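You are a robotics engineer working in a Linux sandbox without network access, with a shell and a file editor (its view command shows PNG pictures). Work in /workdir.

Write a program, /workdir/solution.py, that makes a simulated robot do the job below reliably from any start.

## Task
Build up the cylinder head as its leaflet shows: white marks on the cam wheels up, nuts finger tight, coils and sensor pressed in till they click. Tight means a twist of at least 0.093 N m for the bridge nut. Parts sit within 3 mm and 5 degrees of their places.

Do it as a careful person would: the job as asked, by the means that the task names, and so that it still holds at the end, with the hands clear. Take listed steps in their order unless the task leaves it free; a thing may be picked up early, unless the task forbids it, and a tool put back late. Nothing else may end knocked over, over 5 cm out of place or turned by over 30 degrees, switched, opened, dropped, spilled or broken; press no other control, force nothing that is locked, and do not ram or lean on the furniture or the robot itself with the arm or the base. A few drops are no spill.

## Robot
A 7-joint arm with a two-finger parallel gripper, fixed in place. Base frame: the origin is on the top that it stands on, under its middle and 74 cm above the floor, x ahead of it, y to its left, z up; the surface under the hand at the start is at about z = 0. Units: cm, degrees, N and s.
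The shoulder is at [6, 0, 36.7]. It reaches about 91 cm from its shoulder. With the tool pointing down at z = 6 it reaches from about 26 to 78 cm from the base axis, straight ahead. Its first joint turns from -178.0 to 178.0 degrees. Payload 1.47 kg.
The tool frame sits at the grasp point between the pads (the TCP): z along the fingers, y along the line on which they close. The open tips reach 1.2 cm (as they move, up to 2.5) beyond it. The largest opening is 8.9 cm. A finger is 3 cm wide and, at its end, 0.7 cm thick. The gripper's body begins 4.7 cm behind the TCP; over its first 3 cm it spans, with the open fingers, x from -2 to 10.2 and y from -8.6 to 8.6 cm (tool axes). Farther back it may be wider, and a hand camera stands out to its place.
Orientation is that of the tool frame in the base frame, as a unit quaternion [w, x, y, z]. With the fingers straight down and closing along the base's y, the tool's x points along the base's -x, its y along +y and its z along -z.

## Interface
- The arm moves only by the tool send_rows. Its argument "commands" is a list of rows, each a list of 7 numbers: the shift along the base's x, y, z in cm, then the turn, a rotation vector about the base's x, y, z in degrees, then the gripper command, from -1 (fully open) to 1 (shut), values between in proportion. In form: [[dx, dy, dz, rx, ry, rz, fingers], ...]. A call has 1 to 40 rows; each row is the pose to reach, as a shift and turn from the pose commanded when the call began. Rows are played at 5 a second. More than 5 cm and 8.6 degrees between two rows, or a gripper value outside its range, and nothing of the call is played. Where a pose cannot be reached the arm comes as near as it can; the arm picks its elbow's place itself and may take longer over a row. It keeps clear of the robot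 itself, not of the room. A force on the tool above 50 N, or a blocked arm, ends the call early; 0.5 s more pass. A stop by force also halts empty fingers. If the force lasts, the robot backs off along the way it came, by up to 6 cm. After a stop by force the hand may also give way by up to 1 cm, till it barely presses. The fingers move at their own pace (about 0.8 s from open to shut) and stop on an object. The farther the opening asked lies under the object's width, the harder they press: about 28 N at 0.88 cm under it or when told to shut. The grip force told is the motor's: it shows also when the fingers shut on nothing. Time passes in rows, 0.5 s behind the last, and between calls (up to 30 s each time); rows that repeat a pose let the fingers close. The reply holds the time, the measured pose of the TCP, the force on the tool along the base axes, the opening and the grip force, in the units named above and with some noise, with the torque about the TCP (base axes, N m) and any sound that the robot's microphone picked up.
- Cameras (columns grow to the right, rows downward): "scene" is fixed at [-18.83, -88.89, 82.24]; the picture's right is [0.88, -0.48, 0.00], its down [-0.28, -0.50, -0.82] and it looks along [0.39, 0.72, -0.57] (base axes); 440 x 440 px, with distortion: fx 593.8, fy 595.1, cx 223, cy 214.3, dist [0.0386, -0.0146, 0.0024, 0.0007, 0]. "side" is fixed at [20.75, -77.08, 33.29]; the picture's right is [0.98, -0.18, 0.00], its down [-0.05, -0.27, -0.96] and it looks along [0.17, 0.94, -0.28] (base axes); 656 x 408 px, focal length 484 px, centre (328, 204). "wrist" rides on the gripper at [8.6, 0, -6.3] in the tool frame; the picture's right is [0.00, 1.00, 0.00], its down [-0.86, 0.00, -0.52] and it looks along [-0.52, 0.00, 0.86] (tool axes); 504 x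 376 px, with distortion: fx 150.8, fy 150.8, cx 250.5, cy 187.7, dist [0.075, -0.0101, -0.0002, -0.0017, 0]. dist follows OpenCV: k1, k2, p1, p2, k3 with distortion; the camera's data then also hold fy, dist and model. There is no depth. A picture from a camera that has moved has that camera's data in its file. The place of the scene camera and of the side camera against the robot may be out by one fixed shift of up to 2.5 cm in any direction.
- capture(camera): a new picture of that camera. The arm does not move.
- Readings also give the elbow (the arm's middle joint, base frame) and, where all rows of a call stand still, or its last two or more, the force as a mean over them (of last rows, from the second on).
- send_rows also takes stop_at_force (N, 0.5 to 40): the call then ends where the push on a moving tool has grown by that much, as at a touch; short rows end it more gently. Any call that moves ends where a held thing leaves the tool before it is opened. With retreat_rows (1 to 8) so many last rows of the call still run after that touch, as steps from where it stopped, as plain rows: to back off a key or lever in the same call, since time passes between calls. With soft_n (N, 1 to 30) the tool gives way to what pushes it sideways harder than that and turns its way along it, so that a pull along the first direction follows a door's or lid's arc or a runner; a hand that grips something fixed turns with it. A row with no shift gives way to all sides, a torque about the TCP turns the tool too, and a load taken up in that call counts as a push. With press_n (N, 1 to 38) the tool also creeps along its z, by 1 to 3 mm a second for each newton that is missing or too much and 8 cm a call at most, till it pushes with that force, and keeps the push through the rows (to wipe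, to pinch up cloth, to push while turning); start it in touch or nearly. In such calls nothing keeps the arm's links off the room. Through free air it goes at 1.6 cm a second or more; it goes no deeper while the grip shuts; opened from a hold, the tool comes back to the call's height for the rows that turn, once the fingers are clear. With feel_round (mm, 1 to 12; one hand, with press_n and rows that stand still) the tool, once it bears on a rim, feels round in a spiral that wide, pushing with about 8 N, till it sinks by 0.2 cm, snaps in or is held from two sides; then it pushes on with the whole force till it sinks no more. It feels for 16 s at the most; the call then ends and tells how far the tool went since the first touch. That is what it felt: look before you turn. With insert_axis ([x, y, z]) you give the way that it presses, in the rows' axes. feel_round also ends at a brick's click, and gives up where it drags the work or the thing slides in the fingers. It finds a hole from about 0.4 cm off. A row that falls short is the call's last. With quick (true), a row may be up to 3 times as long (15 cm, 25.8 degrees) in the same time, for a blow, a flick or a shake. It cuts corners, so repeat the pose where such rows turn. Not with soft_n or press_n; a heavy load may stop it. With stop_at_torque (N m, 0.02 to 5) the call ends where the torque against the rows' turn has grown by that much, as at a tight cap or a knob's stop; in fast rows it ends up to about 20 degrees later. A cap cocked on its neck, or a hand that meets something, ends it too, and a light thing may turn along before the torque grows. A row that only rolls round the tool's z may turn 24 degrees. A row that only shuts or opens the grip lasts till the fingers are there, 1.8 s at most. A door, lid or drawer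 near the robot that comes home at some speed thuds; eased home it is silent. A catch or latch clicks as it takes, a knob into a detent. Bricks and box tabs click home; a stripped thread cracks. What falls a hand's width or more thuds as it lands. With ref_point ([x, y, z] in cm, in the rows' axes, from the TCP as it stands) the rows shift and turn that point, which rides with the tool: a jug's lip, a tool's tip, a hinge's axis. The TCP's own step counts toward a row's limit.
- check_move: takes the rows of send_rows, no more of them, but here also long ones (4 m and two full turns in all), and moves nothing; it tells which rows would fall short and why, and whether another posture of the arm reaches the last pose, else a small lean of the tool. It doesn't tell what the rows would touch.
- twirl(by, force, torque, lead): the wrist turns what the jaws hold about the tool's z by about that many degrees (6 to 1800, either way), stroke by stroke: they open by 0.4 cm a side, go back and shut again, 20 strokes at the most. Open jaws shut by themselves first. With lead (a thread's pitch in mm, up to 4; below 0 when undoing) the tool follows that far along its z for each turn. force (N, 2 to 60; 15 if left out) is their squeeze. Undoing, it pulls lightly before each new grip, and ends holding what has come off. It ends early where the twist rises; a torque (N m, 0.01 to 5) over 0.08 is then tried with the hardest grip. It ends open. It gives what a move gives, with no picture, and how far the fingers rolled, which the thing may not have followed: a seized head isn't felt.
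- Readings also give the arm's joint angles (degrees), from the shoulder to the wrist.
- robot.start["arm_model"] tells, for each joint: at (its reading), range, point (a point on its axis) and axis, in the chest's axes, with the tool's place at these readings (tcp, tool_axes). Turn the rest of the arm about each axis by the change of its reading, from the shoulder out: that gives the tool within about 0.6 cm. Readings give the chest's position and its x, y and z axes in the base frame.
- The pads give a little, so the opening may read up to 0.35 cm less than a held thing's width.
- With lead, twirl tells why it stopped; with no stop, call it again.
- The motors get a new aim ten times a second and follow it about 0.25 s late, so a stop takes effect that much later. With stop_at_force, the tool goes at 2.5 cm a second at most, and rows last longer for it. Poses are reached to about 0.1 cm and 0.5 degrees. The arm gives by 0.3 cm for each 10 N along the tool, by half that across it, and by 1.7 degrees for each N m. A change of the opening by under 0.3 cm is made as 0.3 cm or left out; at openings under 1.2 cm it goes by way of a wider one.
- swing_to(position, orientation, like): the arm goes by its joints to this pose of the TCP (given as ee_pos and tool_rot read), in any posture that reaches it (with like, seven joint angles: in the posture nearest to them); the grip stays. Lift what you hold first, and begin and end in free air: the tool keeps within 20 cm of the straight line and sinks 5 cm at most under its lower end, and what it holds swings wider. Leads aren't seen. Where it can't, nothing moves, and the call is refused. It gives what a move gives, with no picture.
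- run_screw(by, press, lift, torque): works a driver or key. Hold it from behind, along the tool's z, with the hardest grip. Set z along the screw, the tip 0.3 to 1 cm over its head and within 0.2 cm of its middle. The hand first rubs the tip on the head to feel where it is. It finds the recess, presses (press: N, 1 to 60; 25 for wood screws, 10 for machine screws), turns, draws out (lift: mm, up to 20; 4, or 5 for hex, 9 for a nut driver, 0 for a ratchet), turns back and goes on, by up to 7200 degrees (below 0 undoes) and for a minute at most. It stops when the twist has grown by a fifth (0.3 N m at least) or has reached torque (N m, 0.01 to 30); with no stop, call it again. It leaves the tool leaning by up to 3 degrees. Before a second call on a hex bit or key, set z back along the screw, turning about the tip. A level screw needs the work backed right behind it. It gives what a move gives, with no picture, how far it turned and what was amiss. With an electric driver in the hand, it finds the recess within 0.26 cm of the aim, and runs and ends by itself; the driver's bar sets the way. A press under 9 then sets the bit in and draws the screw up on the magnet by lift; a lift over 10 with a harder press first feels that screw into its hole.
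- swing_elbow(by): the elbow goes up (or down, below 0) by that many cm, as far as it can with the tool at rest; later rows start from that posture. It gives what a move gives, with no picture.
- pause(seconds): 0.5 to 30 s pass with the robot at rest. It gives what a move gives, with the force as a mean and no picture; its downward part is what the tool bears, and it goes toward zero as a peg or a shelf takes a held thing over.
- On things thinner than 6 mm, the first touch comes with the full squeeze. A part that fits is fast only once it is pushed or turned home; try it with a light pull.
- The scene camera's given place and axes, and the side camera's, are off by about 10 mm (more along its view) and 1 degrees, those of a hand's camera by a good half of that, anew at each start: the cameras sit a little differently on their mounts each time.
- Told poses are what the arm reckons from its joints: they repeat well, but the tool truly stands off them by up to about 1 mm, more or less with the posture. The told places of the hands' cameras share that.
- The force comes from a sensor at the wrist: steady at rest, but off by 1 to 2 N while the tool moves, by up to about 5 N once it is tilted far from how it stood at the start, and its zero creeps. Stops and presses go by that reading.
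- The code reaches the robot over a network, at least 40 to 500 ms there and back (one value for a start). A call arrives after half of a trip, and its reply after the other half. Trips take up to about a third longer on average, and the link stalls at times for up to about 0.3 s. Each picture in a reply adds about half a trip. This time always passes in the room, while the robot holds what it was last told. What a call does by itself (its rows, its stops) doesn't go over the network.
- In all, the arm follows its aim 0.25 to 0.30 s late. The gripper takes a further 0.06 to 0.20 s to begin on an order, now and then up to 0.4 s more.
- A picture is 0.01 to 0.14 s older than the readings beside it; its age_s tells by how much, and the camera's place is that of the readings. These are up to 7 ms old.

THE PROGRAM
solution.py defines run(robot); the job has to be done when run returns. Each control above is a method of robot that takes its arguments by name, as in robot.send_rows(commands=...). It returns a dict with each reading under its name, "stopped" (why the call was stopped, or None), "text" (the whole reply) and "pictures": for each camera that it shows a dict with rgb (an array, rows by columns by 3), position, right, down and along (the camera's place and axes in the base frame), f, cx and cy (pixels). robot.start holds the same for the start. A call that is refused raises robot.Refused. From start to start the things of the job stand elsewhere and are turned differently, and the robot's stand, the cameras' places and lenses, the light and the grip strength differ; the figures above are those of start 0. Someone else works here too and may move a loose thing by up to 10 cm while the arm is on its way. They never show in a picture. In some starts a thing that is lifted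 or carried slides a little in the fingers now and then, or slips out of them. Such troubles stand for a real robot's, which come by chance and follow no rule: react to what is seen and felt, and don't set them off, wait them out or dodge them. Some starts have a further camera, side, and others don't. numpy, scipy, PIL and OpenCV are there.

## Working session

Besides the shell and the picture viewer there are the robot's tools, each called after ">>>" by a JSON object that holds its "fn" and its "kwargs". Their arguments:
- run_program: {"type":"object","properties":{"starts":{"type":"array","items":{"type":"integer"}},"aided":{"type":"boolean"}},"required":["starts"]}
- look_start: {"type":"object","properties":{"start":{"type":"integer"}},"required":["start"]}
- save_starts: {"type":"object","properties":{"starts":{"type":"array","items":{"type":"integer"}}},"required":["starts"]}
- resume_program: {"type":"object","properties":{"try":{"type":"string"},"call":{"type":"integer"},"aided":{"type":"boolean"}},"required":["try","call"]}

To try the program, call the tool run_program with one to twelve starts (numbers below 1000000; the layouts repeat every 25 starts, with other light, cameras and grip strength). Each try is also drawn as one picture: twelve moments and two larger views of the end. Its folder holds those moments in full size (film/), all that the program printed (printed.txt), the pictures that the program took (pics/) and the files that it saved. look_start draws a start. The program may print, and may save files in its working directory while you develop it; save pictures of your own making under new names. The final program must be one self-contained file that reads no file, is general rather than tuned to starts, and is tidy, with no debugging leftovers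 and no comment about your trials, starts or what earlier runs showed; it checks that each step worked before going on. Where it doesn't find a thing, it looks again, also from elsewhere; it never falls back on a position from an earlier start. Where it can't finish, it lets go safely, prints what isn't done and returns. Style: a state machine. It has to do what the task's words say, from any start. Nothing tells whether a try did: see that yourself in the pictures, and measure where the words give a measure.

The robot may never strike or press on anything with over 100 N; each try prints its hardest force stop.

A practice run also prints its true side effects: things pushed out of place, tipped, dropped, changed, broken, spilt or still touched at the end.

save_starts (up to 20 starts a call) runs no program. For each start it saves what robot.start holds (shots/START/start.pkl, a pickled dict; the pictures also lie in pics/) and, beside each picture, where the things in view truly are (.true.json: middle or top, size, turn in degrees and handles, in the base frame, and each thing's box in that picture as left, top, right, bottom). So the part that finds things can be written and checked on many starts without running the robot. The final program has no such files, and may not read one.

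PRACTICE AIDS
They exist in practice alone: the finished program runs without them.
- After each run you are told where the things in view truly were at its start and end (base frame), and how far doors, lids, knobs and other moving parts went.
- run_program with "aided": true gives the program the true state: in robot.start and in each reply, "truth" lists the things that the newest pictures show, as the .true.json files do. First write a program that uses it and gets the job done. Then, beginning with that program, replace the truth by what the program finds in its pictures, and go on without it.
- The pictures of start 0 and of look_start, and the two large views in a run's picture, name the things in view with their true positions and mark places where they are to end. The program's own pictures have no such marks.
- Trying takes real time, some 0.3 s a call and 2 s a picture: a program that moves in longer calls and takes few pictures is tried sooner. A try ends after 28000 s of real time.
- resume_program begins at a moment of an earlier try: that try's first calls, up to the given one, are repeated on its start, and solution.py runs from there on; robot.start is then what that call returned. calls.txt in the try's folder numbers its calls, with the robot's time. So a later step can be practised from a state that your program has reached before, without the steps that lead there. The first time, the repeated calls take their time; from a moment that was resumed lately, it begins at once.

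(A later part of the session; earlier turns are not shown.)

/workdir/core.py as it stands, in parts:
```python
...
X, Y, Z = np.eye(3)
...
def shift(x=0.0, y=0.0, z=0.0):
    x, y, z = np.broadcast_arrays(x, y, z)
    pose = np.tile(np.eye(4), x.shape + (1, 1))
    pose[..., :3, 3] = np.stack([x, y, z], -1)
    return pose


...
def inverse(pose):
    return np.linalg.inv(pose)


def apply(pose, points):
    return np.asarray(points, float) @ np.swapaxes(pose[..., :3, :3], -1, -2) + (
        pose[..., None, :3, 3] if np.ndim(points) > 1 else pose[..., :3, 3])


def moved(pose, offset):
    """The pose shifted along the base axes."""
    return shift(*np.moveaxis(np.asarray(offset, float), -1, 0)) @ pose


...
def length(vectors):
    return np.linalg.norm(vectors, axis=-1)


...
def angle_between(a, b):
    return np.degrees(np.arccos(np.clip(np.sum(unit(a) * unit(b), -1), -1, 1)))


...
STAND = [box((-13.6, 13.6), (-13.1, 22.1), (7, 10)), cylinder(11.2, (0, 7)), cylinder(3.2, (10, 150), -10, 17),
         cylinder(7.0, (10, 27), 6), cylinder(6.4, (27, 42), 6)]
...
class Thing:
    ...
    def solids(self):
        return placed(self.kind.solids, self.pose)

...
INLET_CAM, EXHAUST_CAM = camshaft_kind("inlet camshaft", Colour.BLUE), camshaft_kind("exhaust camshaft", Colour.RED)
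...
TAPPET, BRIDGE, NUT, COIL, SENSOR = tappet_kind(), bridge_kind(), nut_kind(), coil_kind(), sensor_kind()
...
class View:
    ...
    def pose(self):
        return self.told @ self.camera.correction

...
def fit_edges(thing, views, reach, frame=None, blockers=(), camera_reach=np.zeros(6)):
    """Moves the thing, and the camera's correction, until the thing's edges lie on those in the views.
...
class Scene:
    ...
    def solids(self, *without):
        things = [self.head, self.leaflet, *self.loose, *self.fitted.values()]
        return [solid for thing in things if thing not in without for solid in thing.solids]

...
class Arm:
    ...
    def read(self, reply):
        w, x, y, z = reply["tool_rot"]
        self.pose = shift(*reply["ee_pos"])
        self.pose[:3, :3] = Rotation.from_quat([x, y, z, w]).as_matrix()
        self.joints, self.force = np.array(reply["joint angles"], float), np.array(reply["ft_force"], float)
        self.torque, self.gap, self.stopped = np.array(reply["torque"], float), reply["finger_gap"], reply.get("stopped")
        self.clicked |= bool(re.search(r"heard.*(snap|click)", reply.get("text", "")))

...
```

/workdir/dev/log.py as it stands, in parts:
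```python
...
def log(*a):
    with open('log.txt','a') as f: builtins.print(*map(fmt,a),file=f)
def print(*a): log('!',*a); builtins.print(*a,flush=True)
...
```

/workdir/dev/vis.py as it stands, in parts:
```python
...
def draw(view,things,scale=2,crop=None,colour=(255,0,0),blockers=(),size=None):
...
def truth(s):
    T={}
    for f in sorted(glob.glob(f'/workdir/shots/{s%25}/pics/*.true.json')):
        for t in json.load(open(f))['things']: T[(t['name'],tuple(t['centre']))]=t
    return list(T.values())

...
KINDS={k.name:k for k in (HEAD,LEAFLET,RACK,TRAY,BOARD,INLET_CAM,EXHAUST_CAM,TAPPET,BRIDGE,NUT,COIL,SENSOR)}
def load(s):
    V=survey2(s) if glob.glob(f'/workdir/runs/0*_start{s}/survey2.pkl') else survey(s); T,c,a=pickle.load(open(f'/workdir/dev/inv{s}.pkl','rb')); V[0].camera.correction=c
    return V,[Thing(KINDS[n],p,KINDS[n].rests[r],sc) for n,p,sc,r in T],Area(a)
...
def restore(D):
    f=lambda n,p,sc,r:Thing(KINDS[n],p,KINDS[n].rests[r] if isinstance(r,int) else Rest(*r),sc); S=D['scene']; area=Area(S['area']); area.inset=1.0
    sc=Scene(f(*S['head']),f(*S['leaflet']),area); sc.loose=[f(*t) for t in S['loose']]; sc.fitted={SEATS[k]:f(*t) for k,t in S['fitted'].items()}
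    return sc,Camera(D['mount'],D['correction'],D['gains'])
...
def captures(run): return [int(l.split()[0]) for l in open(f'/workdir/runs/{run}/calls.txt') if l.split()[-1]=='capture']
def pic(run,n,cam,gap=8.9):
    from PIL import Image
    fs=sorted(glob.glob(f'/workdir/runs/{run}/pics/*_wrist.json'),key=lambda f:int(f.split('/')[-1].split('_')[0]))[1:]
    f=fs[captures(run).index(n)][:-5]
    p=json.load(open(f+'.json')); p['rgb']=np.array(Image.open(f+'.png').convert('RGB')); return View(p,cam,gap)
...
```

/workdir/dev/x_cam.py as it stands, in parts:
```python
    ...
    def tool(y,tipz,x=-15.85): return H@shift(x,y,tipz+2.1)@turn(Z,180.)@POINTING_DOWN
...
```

```bash
cd /workdir/dev; export OMP_NUM_THREADS=1; ls -d ../runs/03* ../runs/02[5-9]*| tr '\n' ' '; cat > g2.py <<'E'
from vis import *
import re
def truths(run):
    T={}
    with open(f'/workdir/runs/{run}/truth.pkl','rb') as f:
        while True:
            try: n,t=pickle.load(f); T[n]=t
            except EOFError: return T
def true_of(T,thing):
    T=[t for t in T if thing.kind.name.split()[-1] in t['name'] and 'board' not in t['name'] and 'rack' not in t['name'] and 'tray' not in t['name'] and not (thing.kind is BRIDGE and 'nut' in t['name']) and not('camshaft' in t['name'] and thing.kind.name!=t['name'])]
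    if not T: return None
    t=min(T,key=lambda t:length(t['centre']-thing.middle)); return t if length(t['centre']-thing.middle)<1.5 else None
vec=lambda s:np.array(s.strip('[]').split(),float)
if __name__=='__main__':
  R={}
  for run in [r.split('/')[-1] for r in sorted(glob.glob('/workdir/runs/032_*'))]:
    T=truths(run); L=open(f'/workdir/runs/{run}/log.txt').read().split('\n'); caps=captures(run)
    for i,l in enumerate(L):
        if l.startswith('  confirm'): mid=vec(re.findall(r'\[[^\]]*\]',l)[0])
        if l.startswith('  hand ref'):
            n=int(l.split()[2]); D=pickle.load(open(f'/workdir/runs/{run}/hand{n}.pkl','rb')); sc,cam=restore(D)
            v=pic(run,n,cam,D['gap']); t=Thing(KINDS[D['kind']],v.tool@inverse(D['grip'])); tr=true_of(T[n],t)
            if not tr: continue
            B=STAND+sc.solids(); A=v.tool[:3,:3]; c=np.array(tr['centre'])
            e0=c-t.middle
            u=Thing(t.kind,moved(t.pose,(mid-t.middle)*[0,0,1])); s1=fit_edges(u,[v],[.3,.3,0,0,0,0],None,B); e1=c-u.middle
            w=Thing(t.kind,u.pose); s2=fit_edges(w,[v],[.2,.2,.07,0,0,0],None,B); e2=c-w.middle
            Y_=A[:,1]; X_=np.cross(Y_,Z); F=np.array([X_,Y_,Z]).T
            R.setdefault(t.kind.name[-6:],[]).append((run[-2:],n,e0@F,e1@F,e2@F,s1,s2,angle_between(A[:,2],-Z),apply(inverse(v.tool),u.middle)[1]))
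  pickle.dump(R,open('/tmp/g2.pkl','wb'))
  for k,r in R.items():
    print(k,len(r))
    for j in (2,3,4):
        E=np.array([x[j] for x in r]); print('  ',j,'mean',E.mean(0),'sd',E.std(0),'max',np.abs(E).max(0))
    print('   y',np.mean([x[-1] for x in r]),np.std([x[-1] for x in r]))
E
time python3 g2.py
```

```text
../runs/025_start50 ../runs/026_start50 ../runs/027_start50 ../runs/028_start50 ../runs/029_start50 ../runs/030_start50 ../runs/031_start50 ../runs/032_start60 ../runs/032_start61 ../runs/032_start62 ../runs/032_start63 ../runs/032_start64 ../runs/032_start65 ../runs/032_start66 ../runs/032_start67 tappet 69
   2 mean [ 0.   -0.03 -0.13] sd [0.11 0.05 0.06] max [0.34 0.15 0.24]
   3 mean [-0.18 -0.02  0.  ] sd [0.11 0.04 0.01] max [0.59 0.11 0.1 ]
   4 mean [-0.17 -0.02 -0.01] sd [0.13 0.04 0.04] max [0.68 0.1  0.1 ]
   y 0.026497689798728366 0.05533371579394194
mshaft 16
   2 mean [-0.22 -0.05 -0.09] sd [0.19 0.07 0.07] max [0.37 0.15 0.21]
   3 mean [-0.23 -0.05 -0.07] sd [0.19 0.07 0.08] max [0.39 0.15 0.21]
   4 mean [-0.23 -0.05 -0.1 ] sd [0.19 0.07 0.05] max [0.39 0.15 0.18]
   y -0.16793706918714668 0.28595951985933576
bridge 15
   2 mean [-0.03 -0.06 -0.02] sd [0.05 0.04 0.03] max [0.12 0.13 0.08]
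   3 mean [-0.06 -0.06  0.02] sd [0.05 0.05 0.  ] max [0.22 0.13 0.03]
   4 mean [-0.04 -0.06 -0.03] sd [0.06 0.04 0.03] max [0.17 0.13 0.08]
   y 0.024078529882472003 0.03966477143110664
nut 23
   2 mean [ 0.08 -0.04 -0.1 ] sd [0.09 0.04 0.1 ] max [0.3  0.12 0.34]
   3 mean [-0.05 -0.03  0.02] sd [0.06 0.04 0.  ] max [0.17 0.11 0.02]
   4 mean [-0.04 -0.03  0.01] sd [0.06 0.04 0.02] max [0.16 0.11 0.05]
   y 0.01631652976332662 0.05496790031723322
real	0m5.385s
user	0m4.937s
sys	0m0.237s
```

```bash
cd /workdir/dev; export OMP_NUM_THREADS=1; cat > g3.py <<'E'
from g2 import *
R={}
for run in [r.split('/')[-1] for r in sorted(glob.glob('/workdir/runs/032_*'))]:
    L=open(f'/workdir/runs/{run}/log.txt').read().split('\n'); conf=[]; last=None
    for i,l in enumerate(L):
        V=[vec(x) for x in re.findall(r'\[[^\]]*\]',l)] if l.startswith(('  confirm','  hand','  head')) else 0
        if l.startswith('  confirm') and 'T[' in l: conf=(conf+[V[-1]])[-2:]
        if l.startswith('  hand') and 'T[' in l:
            n=int(l.split()[2]); D=pickle.load(open(f'/workdir/runs/{run}/hand{n}.pkl','rb')); sc,cam=restore(D)
            v=pic(run,n,cam,D['gap']); Y_=v.tool[:3,1]; F=np.array([np.cross(Y_,Z),Y_,Z]).T; k=D['kind'][-6:]; last=(k,F,V[-1],i)
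            if 'ref' in l and len(conf)==2:
                for tag,e in (('conf1',conf[0]),('conf2',conf[1]),('ref',V[-1])): R.setdefault((k,tag),[]).append((run[-2:],e@F))
        if l.startswith('  head') and last and last[3]==i-1 and 'T[' in l:
            k,F,e,_=last; h=V[1]-V[0]-[0,0,.05]
            for tag,x in (('hand',e),('head',h),('diff',e-h)): R.setdefault((k,tag),[]).append((run[-2:],x@F))
for k in sorted(R):
    E=np.array([x[1] for x in R[k]]); E=E[length(E)<1]; print(k,len(E),'med',np.median(E,0),'sd',E.std(0),'max',np.abs(E).max(0))
for tag in ('conf1','conf2','ref','head','diff'):
    print(tag,*[np.median([x[1] for x in R['tappet',tag] if x[0]==s],0) for s in map(str,range(60,68))])
E
time python3 g3.py; sed -n '/^def calibrate/,/^def /p' ../src/*.py
```

```text
('bridge', 'conf1') 15 med [ 0.   -0.03  0.02] sd [0.04 0.08 0.  ] max [0.07 0.2  0.03]
('bridge', 'conf2') 15 med [-0.02 -0.04  0.02] sd [0.04 0.07 0.  ] max [0.11 0.15 0.03]
('bridge', 'diff') 14 med [-0.07 -0.04 -0.03] sd [0.08 0.06 0.06] max [0.19 0.14 0.15]
('bridge', 'hand') 14 med [-0.04 -0.03 -0.08] sd [0.08 0.03 0.06] max [0.15 0.11 0.17]
('bridge', 'head') 14 med [ 0.04  0.02 -0.02] sd [0.05 0.05 0.05] max [0.13 0.11 0.11]
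('bridge', 'ref') 15 med [-0.04 -0.08 -0.02] sd [0.05 0.04 0.03] max [0.12 0.13 0.08]
('mshaft', 'conf1') 16 med [-0.24  0.    0.02] sd [0.19 0.08 0.11] max [0.36 0.16 0.25]
('mshaft', 'conf2') 16 med [-0.27 -0.03 -0.04] sd [0.18 0.07 0.08] max [0.36 0.16 0.21]
('mshaft', 'diff') 16 med [-0.2  -0.01 -0.17] sd [0.18 0.08 0.13] max [0.3  0.19 0.46]
('mshaft', 'hand') 16 med [-0.26 -0.02 -0.1 ] sd [0.19 0.09 0.11] max [0.37 0.34 0.38]
('mshaft', 'head') 16 med [-0.07 -0.02  0.01] sd [0.04 0.07 0.08] max [0.13 0.16 0.15]
('mshaft', 'ref') 16 med [-0.31 -0.07 -0.1 ] sd [0.19 0.07 0.07] max [0.37 0.16 0.21]
('nut', 'conf1') 23 med [0.05 0.02 0.02] sd [0.06 0.06 0.  ] max [0.16 0.14 0.02]
('nut', 'conf2') 23 med [ 0.01 -0.02  0.02] sd [0.05 0.05 0.  ] max [0.15 0.14 0.02]
('nut', 'diff') 25 med [ 0.13 -0.07 -0.18] sd [0.13 0.1  0.13] max [0.35 0.22 0.54]
('nut', 'hand') 25 med [ 0.08 -0.04 -0.16] sd [0.11 0.04 0.13] max [0.24 0.12 0.5 ]
('nut', 'head') 33 med [-0.07  0.02  0.03] sd [0.07 0.09 0.07] max [0.23 0.17 0.19]
('nut', 'ref') 23 med [ 0.05 -0.03 -0.12] sd [0.09 0.04 0.1 ] max [0.3  0.12 0.34]
('tappet', 'conf1') 69 med [0.04 0.03 0.  ] sd [0.08 0.06 0.  ] max [0.2  0.33 0.  ]
('tappet', 'conf2') 69 med [-0.07  0.    0.  ] sd [0.08 0.04 0.  ] max [0.26 0.11 0.  ]
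('tappet', 'diff') 66 med [ 0.04 -0.02 -0.1 ] sd [0.11 0.05 0.08] max [0.37 0.1  0.28]
('tappet', 'hand') 66 med [-0.   -0.01 -0.13] sd [0.11 0.04 0.07] max [0.4  0.16 0.31]
('tappet', 'head') 66 med [-0.03 -0.   -0.04] sd [0.06 0.04 0.04] max [0.2  0.13 0.12]
('tappet', 'ref') 69 med [-0.01 -0.03 -0.14] sd [0.11 0.05 0.06] max [0.34 0.15 0.24]
conf1 [0.01 0.02 0.  ] [-0.02  0.02  0.  ] [0.06 0.02 0.  ] [0.09 0.02 0.  ] [0.05 0.08 0.  ] [0. 0. 0.] [0.03 0.01 0.  ] [0.05 0.06 0.  ]
conf2 [-0.05  0.01  0.  ] [-0.09 -0.    0.  ] [-0.04 -0.    0.  ] [-0.05 -0.02  0.  ] [-0.13  0.    0.  ] [-0.1   0.01  0.  ] [-0.03 -0.01  0.  ] [-0.03  0.03  0.  ]
ref [ 0.04 -0.01 -0.14] [-0.02 -0.05 -0.15] [-0.05 -0.03 -0.08] [ 0.08 -0.   -0.15] [-0.06 -0.   -0.12] [ 0.02 -0.02 -0.16] [ 0.01 -0.05 -0.08] [ 0.06 -0.01 -0.15]
head [-0.08  0.04 -0.01] [-0.02 -0.04 -0.04] [-0.04  0.02 -0.04] [-0.03  0.   -0.04] [-0.05 -0.02 -0.01] [-0.02  0.   -0.08] [-0.01 -0.01 -0.04] [-0.1  -0.   -0.04]
diff [ 0.12 -0.07 -0.11] [-0.01 -0.02 -0.11] [ 0.01 -0.01 -0.03] [ 0.05 -0.01 -0.06] [ 0.    0.02 -0.1 ] [ 0.03 -0.02 -0.07] [ 0.07 -0.01 -0.07] [ 0.08 -0.02 -0.16]
def calibrate(head, views, blockers):
    """Fits the head and the camera's correction together, and tells what share of the head's edges is found."""
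    camera, rough, results = views[0].camera, head.pose, []
    for depth in (0.0, -1.4, 1.4):
        head.pose, camera.correction = rough, shift(z=depth)
        for scale in (1.0, 0.5):
            edges = fit_edges(head, views, scale * np.array([1.2, 1.2, 0, 0, 0, 3]), None, blockers,
                              scale * np.array([0.8, 0.8, 0.9, 1.4, 1.4, 1.4]))
        results.append((edges or 0.0, head.pose, camera.correction))
    _, head.pose, camera.correction = max(results, key=lambda result: result[0])
    boss = replace(HEAD, outlines=HEAD.outlines[-2:])
    head.pose = max((head.pose, head.pose @ turn(Z, 180.0)),
                    key=lambda pose: fit_edges(Thing(boss, pose), views, np.zeros(6), None, blockers) or 0.0)
    return fit_edges(head, views, [0.3, 0.3, 0, 0, 0, 0.6], None, blockers, [0.2, 0.2, 0.2, 0.4, 0.4, 0.4]) or 0.0


# ---------------------------------------------------------------------------------------------------------
# Close looks: which way up a part lies, and how a fitted one sits
# ---------------------------------------------------------------------------------------------------------

SHIM_UNEVENNESS = 0.06


def ways_to_lie(thing, solids):
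real	0m5.843s
user	0m5.191s
sys	0m0.258s
```

```bash
cd /workdir/dev; export OMP_NUM_THREADS=1; cat > g4.py <<'E'
from g2 import *
from PIL import Image
ims=[]
def crop(v,t,size=380):
    a=draw(v,[t],crop=8,size=size); return cv2.resize(a,(size,size))
for run,n in [('032_start62',498),('032_start62',512),('032_start62',591),('032_start62',601),('032_start62',605),('032_start67',1071),('032_start67',1080),('032_start67',1084)]:
    T=truths(run); D=pickle.load(open(f'/workdir/runs/{run}/hand{n}.pkl','rb')); sc,cam=restore(D)
    v=pic(run,n,cam,D['gap']); t=Thing(KINDS[D['kind']],v.tool@inverse(D['grip'])); tr=true_of(T[n],t)
    u=Thing(t.kind,shift(*(tr['centre']-t.kind.middle))); print(tr)
    ims.append(crop(v,u))
Image.fromarray(np.vstack([np.hstack(ims[:4]),np.hstack(ims[4:])])).save('/workdir/v/a.png')
E
python3 g4.py | cut -c1-250
```

```text
{'name': 'bucket tappet', 'centre': [21.5, -0.1, 2.3], 'size': [2.8, 2.8, 2.6], 'yaw': 90.0, 'tilt': 0, 'foot_top_z': [1.0, 3.6]}
{'name': 'bucket tappet', 'centre': [23.9, 24.1, 16.9], 'size': [2.8, 2.8, 2.6], 'yaw': 179.0, 'tilt': 0, 'foot_top_z': [15.6, 18.2]}
{'name': 'bucket tappet', 'centre': [14.7, -5.5, 1.3], 'size': [2.8, 2.8, 2.6], 'yaw': 37.0, 'tilt': 0, 'foot_top_z': [0.0, 2.6]}
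{'name': 'bucket tappet', 'centre': [32.2, 23.9, 17.0], 'size': [2.8, 2.8, 2.6], 'yaw': 110.0, 'tilt': 0, 'foot_top_z': [15.7, 18.3]}
{'name': 'bucket tappet', 'centre': [32.2, 23.9, 9.3], 'size': [2.8, 2.8, 2.6], 'yaw': 110.0, 'tilt': 0, 'foot_top_z': [7.9, 10.6]}
{'name': 'bridge nut', 'centre': [43.6, 18.6, 0.7], 'size': [1.6, 1.6, 1.3], 'yaw': -80.0, 'tilt': 0, 'foot_top_z': [0.0, 1.3]}
{'name': 'bridge nut', 'centre': [21.6, 19.6, 17.3], 'size': [1.6, 1.6, 1.3], 'yaw': 16.0, 'tilt': 0, 'foot_top_z': [16.6, 18.0]}
{'name': 'bridge nut', 'centre': [21.6, 19.6, 13.8], 'size': [1.6, 1.6, 1.3], 'yaw': 17.0, 'tilt': 0, 'foot_top_z': [13.1, 14.5]}
```

View /workdir/v/a.png

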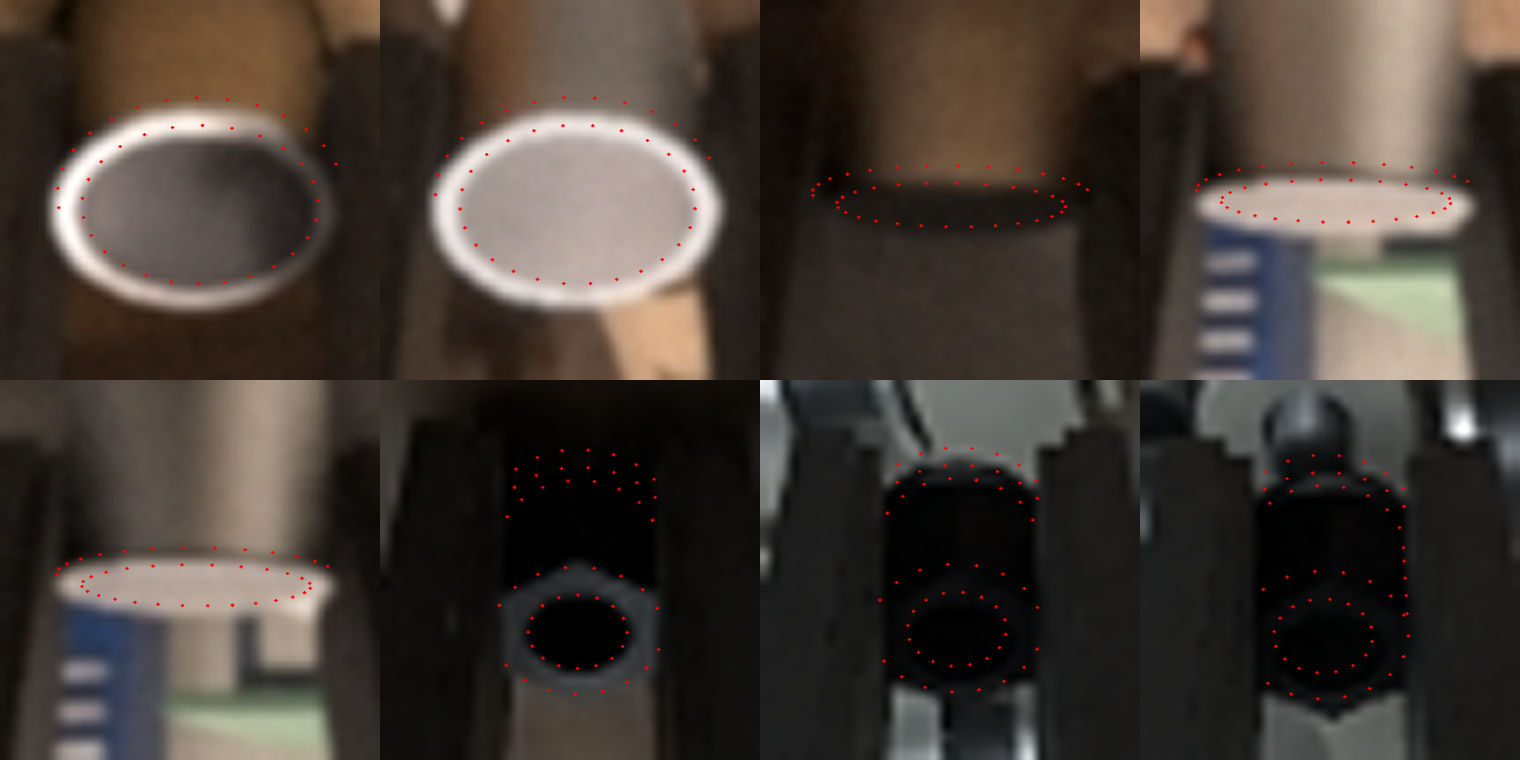

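```bash
cd /workdir/dev; export OMP_NUM_THREADS=1; cat > g5.py <<'E'
from g2 import *
import os
for run in [r.split('/')[-1] for r in sorted(glob.glob('/workdir/runs/0*_start*'))]:
    if not os.path.exists(f'/workdir/runs/{run}/truth.pkl') or not os.path.exists(f'/workdir/runs/{run}/log.txt'): continue
    T=truths(run); L=open(f'/workdir/runs/{run}/log.txt').read().split('\n'); ref=None; cnt=0; tot=0
    for i,l in enumerate(L):
        if l.startswith('  hand'):
            try:
                n=int(l.split()[2]); D=pickle.load(open(f'/workdir/runs/{run}/hand{n}.pkl','rb')); sc,cam=restore(D)
                v=pic(run,n,cam,D['gap'])
            except Exception as e: continue
            t=Thing(KINDS[D['kind']],v.tool@inverse(D['grip'])); tr=true_of(T.get(n,[]),t)
            if 'ref' in l: ref=None; tot+=1
            if not tr: continue
            p=apply(inverse(v.tool),np.array(tr['centre'],float))
            if 'ref' in l: ref=(p,D['gap']); continue
            if ref and length(p-ref[0])>0.2:
                g=-Z@v.tool[:3,:3]
                print(run,n,D['kind'],'d',p-ref[0],'grav',g,'tilt',tr['tilt'],'exp',round(angle_between(t.pose[:3,2],Z)),'gap',ref[1],D['gap'],'|',l[10:60]); ref=(p,D['gap'])
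    print('   ',run,tot)
E
python3 g5.py | cut -c1-220 | grep -v '^    ' | tail -70
```

```text
017_start3 168 tappet d [0.04 0.27 0.01] grav [0. 0. 1.] tilt 0 exp 0 gap 2.75 2.75 |  168 0.74 0.86 [-0.14 -0.02 0.14] -2.77 2.75 T[-0.
017_start3 311 tappet d [ 0.09 -0.22 -0.03] grav [-0.  0.  1.] tilt 0 exp 0 gap 2.81 2.81 |  311 0.88 0.84 [-0.17 0.01 -0.01] -4.43 2.81 T[-0.
017_start3 349 tappet d [0.28 0.1  0.3 ] grav [ 0. -0.  1.] tilt 3 exp 0 gap 2.81 2.75 |  349 0.35 0.78 [-0.10 0.00 0.48] 0.95 2.75 T[-0.17
017_start3 447 tappet d [0.04 0.12 0.53] grav [-0. -0.  1.] tilt 0 exp 0 gap 2.81 2.75 |  447 0.31 0.81 [-0.21 -0.01 0.66] -1.24 2.75 T[-0.
017_start3 581 bridge d [0.29 0.01 0.04] grav [0. 0. 1.] tilt 1 exp 1 gap 2.0 2.0 |  581 0.71 0.73 [0.05 -0.00 -0.05] 0.23 2.00 T[-0.1
017_start3 629 bridge d [ 0.12 -0.17  0.1 ] grav [-0.   -0.01  1.  ] tilt 1 exp 1 gap 2.0 2.0 |  629 0.88 0.88 [-0.06 -0.00 0.07] 0.55 2.00 T[-0.1
017_start6 174 tappet d [0.03 0.01 1.01] grav [0. 0. 1.] tilt 1 exp 0 gap 2.8 2.8 |  174 0.19 0.81 [-0.01 0.01 1.06] 2.59 2.80 T[0.17 
017_start6 712 exhaust camshaft d [-0.07  0.01  0.28] grav [ 0.01 -0.    1.  ] tilt 7 exp 1 gap 3.84 3.8 |  712 0.31 0.49 [-0.00 -0.02 0.26] 0.15 3.80 T[0.03
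017_start6 807 bridge d [ 0.18 -0.02  0.64] grav [ 0.26 -0.    0.97] tilt 8 exp 0 gap 2.0 2.0 |  807 0.30 0.68 [-0.04 -0.01 -0.05] 8.86 2.00 T[-0.
017_start8 374 tappet d [0.04 0.01 0.34] grav [0. 0. 1.] tilt 90 exp 0 gap 2.59 2.59 |  374 0.35 0.34 [0.13 -0.03 0.04] -2.99 2.59 T[0.47
023_start51 1109 nut d [-0.17  0.12  0.1 ] grav [0.   0.01 1.  ] tilt 0 exp 0 gap 1.49 1.49 |  1109 0.73 0.70 [-0.06 -0.00 0.04] -2.07 1.49 T[-0
023_start51 1316 nut d [ 0.02 -0.27  0.04] grav [0. 0. 1.] tilt 0 exp 0 gap 1.32 1.32 |  1316 0.71 0.72 [-0.25 0.02 0.23] 0.06 1.32 T[-0.0
032_start60 805 exhaust camshaft d [-0.27  0.28  0.35] grav [-0.48 -0.3   0.83] tilt 15 exp 2 gap 3.73 3.12 |  805 0.24 0.48 [-0.24 0.25 0.32] -0.61 3.12 T[0.57
032_start61 1153 bridge d [0.   0.05 0.37] grav [ 0.26 -0.    0.97] tilt 1 exp 0 gap 2.0 2.0 |  1153 0.39 0.74 [0.15 0.02 0.21] -1.05 2.00 T[-0.0
032_start65 121 tappet d [0.09 0.01 0.31] grav [ 0. -0.  1.] tilt 0 exp 0 gap 2.76 2.76 |  121 0.41 0.69 [-0.14 -0.00 0.44] 2.11 2.76 T[0.07
032_start65 531 tappet d [0.21 0.02 0.03] grav [0. 0. 1.] tilt 0 exp 0 gap 2.76 2.76 |  531 0.63 0.63 [-0.02 -0.00 0.00] -0.35 2.76 T[0.0
032_start65 666 tappet d [ 0.19 -0.05 -0.04] grav [-0.  0.  1.] tilt 0 exp 0 gap 2.76 2.76 |  666 0.67 0.67 [0.04 -0.01 -0.03] 0.10 2.76 T[-0.0
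032_start65 828 exhaust camshaft d [0.02 0.13 0.2 ] grav [-0.  0.  1.] tilt 3 exp 2 gap 3.8 3.8 |  828 0.39 0.54 [-0.06 0.00 0.19] -0.21 3.80 T[-0.0
032_start66 1228 nut d [-0.17  0.09  0.08] grav [-0.  0.  1.] tilt 0 exp 0 gap 1.44 1.44 |  1228 0.61 0.60 [-0.21 -0.03 0.17] -1.13 1.44 T[-0
032_start67 1118 nut d [0.19 0.02 0.15] grav [-0.   -0.01  1.  ] tilt 1 exp 0 gap 1.33 1.29 |  1118 0.62 0.70 [-0.14 -0.01 0.36] -1.03 1.29 T[0.
032_start67 1139 nut d [ 0.18 -0.02  0.11] grav [-0.01  0.    1.  ] tilt 0 exp 0 gap 1.29 1.29 |  1139 0.40 0.66 [-0.03 -0.02 0.45] -0.63 1.29 T[-0
032_start67 1665 nut d [ 0.34 -0.03  0.2 ] grav [-0. -0.  1.] tilt 0 exp 1 gap 1.48 1.48 |  1665 0.50 0.75 [0.09 0.01 0.33] -3.22 1.48 T[-0.0
```

```bash
cd /workdir; grep -h -B0 -E "^! .*(left the tool|slipped out)" runs/*/log.txt runs/*/printed.txt 2>/dev/null | sed 's/row [0-9]*/row/' | cut -c1-110 | sort | uniq -c; grep -E "stopped (send_rows|swing_to).*left the" runs/*/log.txt | sed 's/; the commanded pose is now the measured one//; s/the held thing left the tool//' | cut -c1-140
```

```text
      5 ! carry: the arm was stopped: the held thing left the tool; the commanded pose is now the measured one
      7 ! pick: the arm was stopped: stopped in row: the held thing left the tool; the commanded pose is now the measu
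     11 --
runs/017_start2/log.txt:    stopped send_rows 338 stopped in row 6:  [69.6 -20.8 19.32] 0.00
runs/017_start2/log.txt:    stopped send_rows 470 stopped in row 1:  [81.7 -21.5 8.18] 0.00
runs/017_start2/log.txt:    stopped swing_to 600  [38.5 17.72 30.7] 0.00
runs/017_start3/log.txt:    stopped swing_to 878  [5.93 32.1 30.0] 0.00
runs/017_start3/log.txt:    stopped swing_to 948  [3.76 44.0 30.5] 0.00
runs/017_start6/log.txt:    stopped swing_to 310  [40.3 -22.5 22.3] 0.00
runs/017_start6/log.txt:    stopped send_rows 985 stopped in row 6:  [43.7 -42.6 18.15] 0.00
runs/017_start6/log.txt:    stopped swing_to 1162  [44.5 22.5 35.5] 0.00
runs/017_start8/log.txt:    stopped send_rows 248 stopped in row 4:  [22.8 -45.3 7.61] 0.00
runs/019_start40/log.txt:    stopped swing_to 279  [7.87 43.1 20.5] 0.00
runs/019_start42/log.txt:    stopped swing_to 335  [44.8 -5.31 20.2] 0.00
runs/019_start42/log.txt:    stopped swing_to 403  [11.83 -41.3 20.4] 0.00
runs/019_start45/log.txt:    stopped send_rows 316 stopped in row 7:  [42.5 2.65 20.4] 0.00
runs/019_start47/log.txt:    stopped send_rows 544 stopped in row 6:  [-2.42 -34.4 17.08] 0.00
runs/032_start61/log.txt:    stopped send_rows 576 stopped in row 5:  [58.0 -27.4 16.15] 0.00
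runs/032_start61/log.txt:    stopped send_rows 660 stopped in row 1:  [50.2 -28.5 7.26] 0.00
runs/032_start65/log.txt:    stopped send_rows 373 stopped in row 4:  [42.1 -0.75 7.87] 0.00
```

```bash
cd /workdir; sed -n 1,176p src/55_search.py; cat src/63_scene.py
```

```text
# ---------------------------------------------------------------------------------------------------------
# Finding things by their colours
# ---------------------------------------------------------------------------------------------------------

class Evidence:
    """What several views together show at points in space, leaving out what known solids hide."""

    def __init__(self, views, solids):
        self.views, self.solids = views, []
        self.depths = [view.depths([solid.grown(0.25) for solid in view.hand]) for view in views]
        self.cover(solids)

    def cover(self, solids):
        self.solids += solids
        grown = [solid.grown(0.25) for solid in solids]
        self.depths = [np.minimum(depths, view.depths(grown)) for view, depths in zip(self.views, self.depths)]

    def shows(self, colour, points, unseen=0.5):
        """How surely the points show the colour, from 0 to 1."""
        weights = np.full(points.shape[:-1], 6e-5)
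        total = unseen * weights
        for view, depths in zip(self.views, self.depths):
            local = view.local(points).astype(np.float32)
            pixels, distance = view.pixels(local), np.sqrt(np.einsum("...i,...i", local, local))
            inside = view.inside(pixels)
            column, row = np.moveaxis((pixels * inside[..., None] + 0.5).astype(np.int32), -1, 0)
            weight = (inside & (distance < depths[row // 2, column // 2])) / distance ** 2
            total, weights = total + weight * view.colours[colour][row, column] / 255, weights + weight
        return total / weights

    def agreement(self, marks, poses):
        """How well the views bear out the marks at each pose, from 0 to 1."""
        scores = np.ones(len(poses))
        for mark in marks:
            shown = self.shows(mark.colour, apply(poses, mark.points), 0.25 * mark.share).mean(-1)
            scores *= np.minimum(shown / mark.share, 1) if mark.present else 1 - shown
        return scores ** (1 / len(marks))


def apart(points, scores, distance, count):
    """Indices of the best points, no two of them nearer than the distance."""
    left, chosen = np.argsort(-scores), []
    while len(left) and len(chosen) < count:
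        chosen.append(left[0])
        left = left[length(points[left] - points[left[0]]) > distance]
    return np.array(chosen, int)


def rough_poses(kind, rest, evidence, area, count):
    """The poses, in one way of resting, that agree best with the views on a coarse grid over the area."""
    anchor = apply(rest.pose, kind.marks[0].points[0])
    spots = area.spots(kind.grain) + anchor[2] * Z
    shown = evidence.shows(kind.marks[0].colour, spots, 0.0)
    spots = spots[np.argsort(-shown)[:min(np.sum(shown > 0.35), 1500)]]
    radius = max(length(apply(rest.pose, mark.points)[:, :2] - anchor[:2]).max() for mark in kind.marks)
    yaws = spread(0, 360, np.degrees(1.6 * kind.grain / radius))[:-1] if radius > 3 else [0.0]
    poses = moved(turn(Z, yaws) @ moved(rest.pose, -anchor), spots[:, None]).reshape(-1, 4, 4)
    scores = np.ones(len(poses))
    for mark in kind.marks:
        thinned = Mark(mark.colour, mark.points[::len(poses) * len(mark.points) // 200000 + 1], mark.present, mark.share)
        scores *= evidence.agreement([thinned], poses) + 0.02
        kept = np.argsort(-scores)[:max(len(poses) // 4, 3000)]
        poses, scores = poses[kept], scores[kept]
    ends = apply(poses, np.array([mark.points[-1] for mark in kind.marks])).reshape(len(poses), 3 * len(kind.marks))
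    return poses[apart(ends, scores, 4 * kind.grain, count)], radius


def level_frame(thing):
    """A frame at the thing's middle: z up, x along the way that the thing lies."""
    axis = thing.pose[:3, 2] if thing.kind.is_round and abs(thing.pose[2, 2]) < 0.9 else thing.pose[:3, 0]
    return shift(*thing.middle) @ turn(Z, heading(axis))


def polish(thing, evidence, radius):
    """Moves the thing to where its marks agree best with the views, and tells how well they do."""
    kind, random, frame = thing.kind, np.random.default_rng(0), level_frame(thing)
    reach = np.r_[2 * kind.grain, 2 * kind.grain, thing.rest.slack, np.degrees(3 * kind.grain / radius)]
    best = np.zeros((1, 6))
    for width in (0.45, 0.25, 0.12):
        tries = np.r_[best, np.clip(best[random.integers(len(best), size=120)] + width * random.normal(size=(120, 6)), -1, 1)]
        poses = frame @ nudge(tries * reach) @ inverse(frame) @ thing.pose
        scores = evidence.agreement(kind.marks, poses) - 0.02 * np.mean(tries[:, 2:5] ** 2, 1)
        best = tries[np.argsort(-scores)[:10]]
    thing.pose = frame @ nudge(best.mean(0) * reach) @ inverse(frame) @ thing.pose
    return scores.max()


def candidates(kind, evidence, area, count):
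    """Things of the kind that the views suggest in the area, with their scores, the likeliest first."""
    found = []
    for rest in kind.rests:
        poses, radius = rough_poses(kind, rest, evidence, area, count)
        for thing in [Thing(kind, pose, rest) for pose in poses[evidence.agreement(kind.marks, poses) > 0.35]]:
            found.append((polish(thing, evidence, radius), thing))
    return sorted(found, key=lambda pair: -pair[0])


class Area:
    """A convex part of the bench, given by points that it holds."""

    def __init__(self, points, margin=0.0):
        around = (np.asarray(points)[:, None, :2] + ring(max(margin, 0.01), 0, 16)[:, :2]).reshape(-1, 2)
        self.hull, self.inset = ConvexHull(around), max(-margin, 0.0)

    def depth(self, points):
        """How far inside its border the points lie."""
        return -(points[..., :2] @ self.hull.equations[:, :2].T + self.hull.equations[:, 2]).max(-1) - self.inset

    def spots(self, step):
        low, high = self.hull.min_bound, self.hull.max_bound
        spots = lattice(spread(low[0], high[0], step), spread(low[1], high[1], step))
        return spots[self.depth(spots) > 0]


def bench_area(evidence):
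    """The part of the bench that the views show within the arm's reach."""
    axis = spread(-100, 100, 1.5)
    spots = lattice(axis + SHOULDER[0], axis)
    wooden = (evidence.shows(Colour.BENCH, spots, 0.0) > 0.6) & (length(spots - SHOULDER * X) < 100)
    wooden = cv2.morphologyEx(wooden.reshape(len(axis), -1).astype(np.uint8), cv2.MORPH_OPEN, np.ones((3, 3), np.uint8))
    return Area(spots[wooden.ravel() > 0], -1.0)


def fit_resting(thing, views, blockers, scale=1.0):
    """Fits the edges of a thing that rests on the bench; see fit_edges."""
    grain = scale * thing.kind.grain
    yaw = 0.0 if thing.kind.is_round and abs(thing.pose[2, 2]) > 0.9 else np.degrees(2 * grain / thing.kind.size)
    return fit_edges(thing, views, np.r_[grain, grain, thing.rest.slack, yaw], level_frame(thing), blockers)


def overlap(thing, solids):
    """How deep the thing reaches into the solids, apart from the end of it that stands in a holder."""
    centres, radii = apply(thing.pose, thing.kind.balls[:, :3]), thing.kind.balls[:, 3]
    free = centres[:, 2] > thing.rest.enclosed
    return -clearance(centres[free], radii[free], solids, 0.0)


def find(kind, evidence, area, count=1):
    """Up to `count` things of the kind that both colours and edges bear out; each gets its `score`."""
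    likely, found = [], []
    for colours, thing in candidates(kind, evidence, area, count + 3):
        if colours > 0.5 and len(likely) < 2 * count + 4 and overlap(thing, evidence.solids) < 0.9:
            edges = fit_resting(thing, evidence.views, evidence.solids) or 0.0
            thing.score = evidence.agreement(kind.marks, thing.pose[None])[0] * (0.5 + 0.5 * edges)
            likely.append(thing)
    for thing in sorted(likely, key=lambda thing: -thing.score):
        if len(found) < count and all(overlap(thing, other.solids) < 0.4 for other in found):
            found.append(thing)
    return found


def share_showing(colour, points, views, blockers, farthest):
    """The share of the points in sight that show the colour, or None if too few of them are in sight."""
    total, count = 0.0, 0
    for view in views:
        near = points[length(points - view.eye) < farthest]
        seen = near[view.sees(near, [solid.grown(0.4) for solid in blockers])]
        total += np.sum(sample(view.colours[colour], view.pixels(view.local(seen)))) / 255 if len(seen) else 0
        count += len(seen)
    return total / count if count >= len(points) else None


def is_gone(thing, views, blockers):
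    """Whether the views show the bare bench where it is thought to be."""
    bare = False
    for mark in [mark for mark in thing.kind.marks if mark.present]:
        own, bench = (share_showing(colour, apply(thing.pose, mark.points), views, blockers, 60 * thing.kind.grain)
                      for colour in (mark.colour, Colour.BENCH))
        if own is not None and own > 0.4 * mark.share:
            return False
        bare |= own is not None and own < 0.25 * mark.share and bench > 0.6
    return bare




# ---------------------------------------------------------------------------------------------------------
# What is known of the bench
# ---------------------------------------------------------------------------------------------------------

class Scene:
    """The head, the leaflet, the loose things and the parts that are fitted.

    Things that are `lost` are kept clear of till they turn up again. `unsure` are finds that still need a close
    look, and `mistaken` those that it has not borne out.
    """

    def __init__(self, head, leaflet, area):
        self.head, self.leaflet, self.area = head, leaflet, area
        self.loose, self.fitted, self.lost, self.unsure, self.mistaken = [], {}, [], [], []

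    def solids(self, *without):
        things = [self.head, self.leaflet, *self.loose, *self.fitted.values()]
        return [solid for thing in things if thing not in without for solid in thing.solids]

    def obstacles(self, *without):
        """The things' solids, those of lost things, and the wall behind the leaflet."""
        wall = box((-40, -18.5), (-150, 150), (0, 150)).at(self.leaflet.pose)
        return self.solids(*without) + [solid for thing in self.lost for solid in thing.solids] + [wall]

    def swing_obstacles(self, height):
        """For swings, the space over the bench counts as taken up to a height."""
        return self.obstacles() + [layer(height)]

    def assembly(self):
        """The head and its fitted parts as one thing. The bridges sit exactly enough to aim by."""
        solids = [solid for seat in self.fitted for solid in placed(seat.kind.solids, seat.pose)]
        outlines = [solid for seat in self.fitted if seat.kind is BRIDGE for solid in placed(BRIDGE.outlines, seat.pose)]
        return Thing(replace(HEAD, solids=HEAD.solids + solids, outlines=HEAD.outlines + outlines), self.head.pose, self.head.rest)

    def parts(self, kind):
        return [thing for thing in self.loose if thing.kind is kind]

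    def missing(self, kind):
        return STOCK[kind][0] - len(self.parts(kind)) - sum(seat.kind is kind for seat in self.fitted)

    def gone(self, views):
        """The loose things that the views show to be no longer there."""
        return [thing for thing in self.loose if is_gone(thing, views, STAND + self.solids(thing))]

    def lose(self, thing):
        self.loose.remove(thing)
        self.lost.append(thing)

    def find_missing(self, views, area, sought=None):
        """Adds the missing things that the views show, and returns them. For the `sought` kind a faint likeness will do."""
        evidence, added = Evidence(views, STAND + self.solids()), []
        for kind, (_, least) in STOCK.items():
            wrong = [thing.middle for thing in self.mistaken if thing.kind is kind]
            found = find(kind, evidence, area, self.missing(kind) + len(wrong)) if self.missing(kind) else []
            found = [thing for thing in found if thing.score > (0.33 if kind is sought else least)
                     and all(length(thing.middle - spot) > 1.5 for spot in wrong)]
            for thing in found[:self.missing(kind)]:
                self.loose.append(thing)
                added.append(thing)
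                evidence.cover(thing.solids)
                alike = sorted((lost for lost in self.lost if lost.kind is kind), key=lambda lost: length(lost.middle - thing.middle))
                self.lost = [lost for lost in self.lost if lost not in alike[:1]]
        return added
```

```bash
cd /workdir; f(){ echo "=== $1"; sed -n "$2p" runs/032_start$1/log.txt | cut -c1-150; }; f 61 583,612; f 63 1,8; f 63 153,166; f 63 416,436;  f 67 552,566; f 62 611,628; f 66 564,580
```

```text
=== 61
PICK #2143 t3592 cpu91 m196
  confirm 0.70 1.00 [39.9 5.52 1.02] [-0.04 -0.06 -0.33] 
  confirm 0.64 0.97 [40.0 5.50 1.17] [0.05 -0.02 0.15] 
  shut 3.00 3.00 [-0.05 -0.01 0.04] [-0.10 0.40 -0.40]
  hand ref 2163 0.58 0.60 [0.00 -0.00 -0.01] 0.02 3.00 
CARRY #2166 t3626 cpu92 m196
  hand now 2168 0.59 0.62 [0.01 -0.01 -0.02] -0.26 3.00 
INSERT #2172 t3636 cpu92 m196
  hand now 2174 0.49 0.61 [-0.02 0.00 -0.03] 3.50 3.00 
  hand now 2178 0.50 0.54 [-0.02 0.00 -0.02] 3.44 3.00 
  head 0.55 [0.13 0.04 -0.06] T[-0.02 0.03 0.05]t0
  lowered True 4.27 [0.60 1.60 0.10] 3.00
  pressed {} 4.26 [0.10 0.03] [0.30 1.40 7.30] None
  pressed {'feel_round': 5} 4.03 [-0.48 -0.36] [1.00 3.00 0.20] None
! insert: the coil did not go in
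RECOVER #2187 t3671 cpu92 m196
CARRY #2191 t3677 cpu92 m196
  hand now 2193 0.61 0.64 [-0.03 -0.00 -0.02] 0.33 2.96 
INSERT #2195 t3679 cpu92 m196
  hand now 2197 0.59 0.63 [-0.03 -0.00 -0.01] 0.35 2.96 
  hand now 2201 0.56 0.58 [-0.02 -0.01 -0.02] 0.27 2.96 
  head 0.53 [0.14 0.07 -0.04] T[-0.02 0.03 0.05]t0
  lowered True 3.83 [-0.40 0.30 -1.10] 2.96
  pressed {} 3.31 [-0.10 0.04] [-1.50 -0.10 -0.20] None
  pressed {'feel_round': 5} 0.12 [-0.48 -0.05] [0.10 2.50 7.00] None
PRESS #2213 t3725 cpu93 m196
  top -0.49 [-0.30 0.60 0.50]
    ['heard: snap'] send_rows 2224
  push [-0.04 0.02 -0.16] [-3.40 -0.70 19.80] True (array([ 0.05, -0.03, -0.06]), array([-3.4, -0.7, 19.8]))
CHECK #2226 t3753 cpu93 m196
=== 63
SURVEY #0 t0 cpu0 m86
head 0.27 [28.5 -9.44] -89.44 [0.35 0.25 -0.52] [-1.52 1.20 -0.53]
! survey: the head could not be measured
RECOVER #52 t62 cpu7 m160
SURVEY #52 t62 cpu7 m160
head 0.56 [28.0 -9.99] -90.06 [0.97 0.01 -0.59] [-0.48 0.69 0.05]
  scene 26 tap:0.78 coi:0.78 cam:0.55 inl:0.63 exh:0.64 sen:0.62 coi:0.67 bri:0.69 tap:0.70 nut:0.78
CHOOSE #141 t188 cpu45 m208
=== 63
CHOOSE #591 t819 cpu59 m208
  plan 7 tappet [50.4 -60.0 1.30]  2.40 w 2.80 lean 15 15
PICK #591 t819 cpu61 m208
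  confirm 0.44 0.98 [50.5 -60.0 1.30] [0.10 -0.02 0.00] T[-0.08 0.12 0.00]t0
! pick: the tappet is not where it was
RECOVER #597 t827 cpu61 m208
CHOOSE #599 t829 cpu61 m208
SEARCH #599 t829 cpu61 m208
  scene 5 tap:0.78 coi:0.78 cam:0.55 inl:0.63 exh:0.64 sen:0.62 coi:0.67 bri:0.69 tap:0.86 nut:0.78
CHOOSE #615 t849 cpu61 m208
EXAMINE #615 t849 cpu61 m208
  ends 0.06 0.03
  first 0.00 0.85 [-0.00 0.11 0.00]
  ends 0.02 0.06
=== 63
INSERT #1550 t2272 cpu87 m208
  hand now 1552 0.51 0.59 [-0.03 0.02 0.03] 3.25 1.48 T[-13.27 18.99 -5.51]t0
  hand now 1556 0.48 0.51 [-0.05 0.02 0.07] 2.69 1.48 T[-13.30 18.94 -2.02]t0
  head 0.51 [-0.10 0.04 -0.14] T[-0.01 -0.01 0.05]t0
  lowered True 0.45 [-0.70 -0.60 0.70] 1.33
START_NUT #1563 t2286 cpu88 m208
  thread False 0.07 0.49 [-0.80 -0.50 0.70] 1.33
  thread False -0.01 0.51 [-0.80 -0.30 0.30] 1.33
  thread False -0.03 0.51 [-1.00 -0.60 0.50] 1.33
  thread False -0.06 0.48 [-0.80 -0.40 0.60] 1.33
  thread False 0.05 0.55 [-0.90 -0.30 0.60] 1.33
! start_nut: the nut's thread did not take
RECOVER #1611 t2358 cpu88 m208
CARRY #1615 t2364 cpu88 m208
  hand now 1617 0.14 0.54 [0.05 -0.04 0.48] 3.78 1.33 T[-13.30 18.96 -5.44]t0
INSERT #1619 t2366 cpu88 m208
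  hand now 1621 0.54 0.49 [0.55 0.06 -0.54] 5.54 1.33 T[-13.32 18.87 -5.06]t0
  hand now 1625 0.54 0.52 [0.56 0.06 -0.56] 6.28 1.33 T[-13.33 18.90 -1.45]t0
  head 0.50 [-0.13 0.02 -0.18] T[-0.01 -0.01 0.05]t0
  lowered True -0.05 [-0.90 -0.60 0.90] 1.33
START_NUT #1632 t2380 cpu88 m208
=== 67
CHOOSE #1992 t2984 cpu79 m207
  plan 16 coil [58.3 -17.71 1.41]  4.12 w 3.00 lean 31 60
PICK #1992 t2984 cpu82 m207
  confirm 0.69 1.00 [58.3 -17.66 0.94] [0.01 0.05 -0.47] 
  confirm 0.69 1.00 [58.2 -17.67 1.15] [-0.07 -0.01 0.21] 
! pick: the coil has something in the fingers' way
RECOVER #2010 t3013 cpu83 m207
CHOOSE #2014 t3017 cpu83 m207
SEARCH #2014 t3017 cpu83 m207
  scene 5 tap:0.88 coi:0.85 cam:0.58 inl:1.00 exh:1.00 sen:0.77 coi:0.79 bri:1.00 tap:1.00 nut:1.00
CHOOSE #2032 t3039 cpu83 m207
EXAMINE #2032 t3039 cpu83 m207
  first 86.05 0.79 [-0.06 -0.09 -0.16]
  examined coil 3 tilt 86.68 score 0.74 [58.3 -17.74 1.42] 
CHOOSE #2057 t3081 cpu84 m207
=== 62
  down [-0.00 -0.07 0.06] stopped in row 13: the force on the tool changed by as much as was asked; the commanded pose now lies on the row's line, as 
CHOOSE #2213 t3634 cpu79 m211
  plan 17 coil [6.88 43.6 1.34]  3.05 w 3.00 lean 27 60
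PICK #2213 t3634 cpu79 m211
  confirm 0.63 0.82 [6.76 43.4 0.96] [-0.12 -0.20 -0.38] 
  confirm 0.57 0.32 [6.78 43.8 1.37] [0.02 0.41 0.41] 
! pick: the coil is not where it was
RECOVER #2223 t3649 cpu80 m211
CHOOSE #2227 t3654 cpu80 m211
SEARCH #2227 t3654 cpu80 m211
  scene 5 tap:0.82 coi:0.77 cam:0.61 inl:1.00 exh:1.00 sen:0.69 coi:0.78 bri:1.00 tap:1.00 nut:1.00
CHOOSE #2243 t3676 cpu80 m211
EXAMINE #2243 t3676 cpu80 m211
  first 85.31 0.53 [-0.02 0.01 -0.02]
  examined coil 5 tilt 86.97 score 0.54 [6.78 43.7 1.42] 
CHOOSE #2283 t3746 cpu81 m211
  plan 17 coil [6.78 43.7 1.42]  3.06 w 3.00 lean 27 60
PICK #2283 t3746 cpu82 m211
=== 66
CHOOSE #2042 t3716 cpu84 m200
  plan 18 sensor [49.9 -24.4 1.31]  4.87 w 1.60 lean 17 75
PICK #2042 t3716 cpu93 m200
  confirm 0.68 0.97 [50.0 -24.5 1.11] [0.09 -0.05 -0.19] 
  confirm 0.37 0.33 [50.0 -24.5 0.96] [-0.00 -0.00 -0.15] 
! pick: the sensor is not where it was
RECOVER #2052 t3743 cpu94 m200
CHOOSE #2056 t3748 cpu94 m200
SEARCH #2056 t3748 cpu94 m200
  scene 5 tap:0.88 coi:0.81 cam:0.63 inl:1.00 exh:1.00 sen:0.78 coi:1.00 bri:1.00 tap:1.00 nut:1.00
CHOOSE #2073 t3773 cpu94 m200
EXAMINE #2073 t3773 cpu94 m200
  first 90.71 0.53 [-0.04 -0.09 -0.08]
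  examined sensor 4 tilt 89.78 score 0.56 [58.8 -26.4 1.33] 
CHOOSE #2107 t3844 cpu97 m200
  plan 18 sensor [58.8 -26.4 1.33]  4.51 w 1.60 lean 15 75
PICK #2107 t3844 cpu105 m200
```

```bash
cd /workdir/dev; export OMP_NUM_THREADS=1; cat > g6.py <<'E'
from vis import *
from collections import Counter
C={}
for s in range(25):
    for t in truth(s):
        if any(w in t['name'] for w in ('coil','sensor','camshaft','bridge')) and not any(w in t['name'] for w in ('board','rack','nut')):
            C.setdefault(t['name'],[]).append((t['centre'][2],t['tilt'],s))
for k,v in C.items():
    c={}
    for z,t,s in v: c.setdefault((z,t),[]).append(s)
    print(k); print('  ',sorted(c.items()))
print([ (round(apply(r.pose,k.middle)[2],2),round(angle_between(r.pose[:3,2],Z),1)) for k in (COIL,SENSOR,INLET_CAM) for r in k.rests])
E
python3 g6.py; grep -h "examined \(coil\|sensor\)" ../runs/*/log.txt | cut -c1-120
```

```text
inlet camshaft
   [((2.2, 7), [16]), ((2.3, 5), [6, 7, 9, 10, 24]), ((2.3, 7), [19]), ((2.3, 16), [5]), ((4.0, 1), [0, 1, 2, 3, 4, 8, 11, 12, 13, 14, 15, 17, 18, 20, 21, 22, 23])]
exhaust camshaft
   [((2.2, 5), [6, 24]), ((2.3, 5), [4, 8, 18, 20, 23]), ((2.3, 6), [21]), ((2.4, 6), [16]), ((2.8, 9), [9]), ((2.9, 2), [7]), ((4.0, 1), [0, 1, 2, 3, 5, 10, 11, 12, 13, 14, 15, 17, 19, 22])]
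bearing bridge
   [((1.1, 0), [0, 0, 1, 1, 2, 2, 3, 3, 4, 4, 5, 5, 6, 6, 7, 7, 8, 8, 9, 9, 10, 10, 11, 11, 12, 12, 13, 13, 14, 14, 15, 15, 16, 16, 17, 17, 18, 18, 19, 19, 20, 20, 21, 21, 22, 22, 23, 23, 24, 24])]
[(np.float64(1.34), np.float64(86.7)), (np.float64(6.8), np.float64(0.0)), (np.float64(7.8), np.float64(0.0)), (np.float64(1.3), np.float64(90.0)), (np.float64(2.6), np.float64(90.0)), (np.float64(2.75), np.float64(0.0)), (np.float64(3.95), np.float64(0.0)), (np.float64(2.27), np.float64(4.5)), (np.float64(4.0), np.float64(0.0)), (np.float64(4.23), np.float64(5.0))]
  examined coil 5 tilt 86.97 score 0.54 [6.78 43.7 1.42] 
  examined sensor 4 tilt 89.78 score 0.56 [58.8 -26.4 1.33] 
  examined coil 3 tilt 86.68 score 0.74 [58.3 -17.74 1.42] 
```

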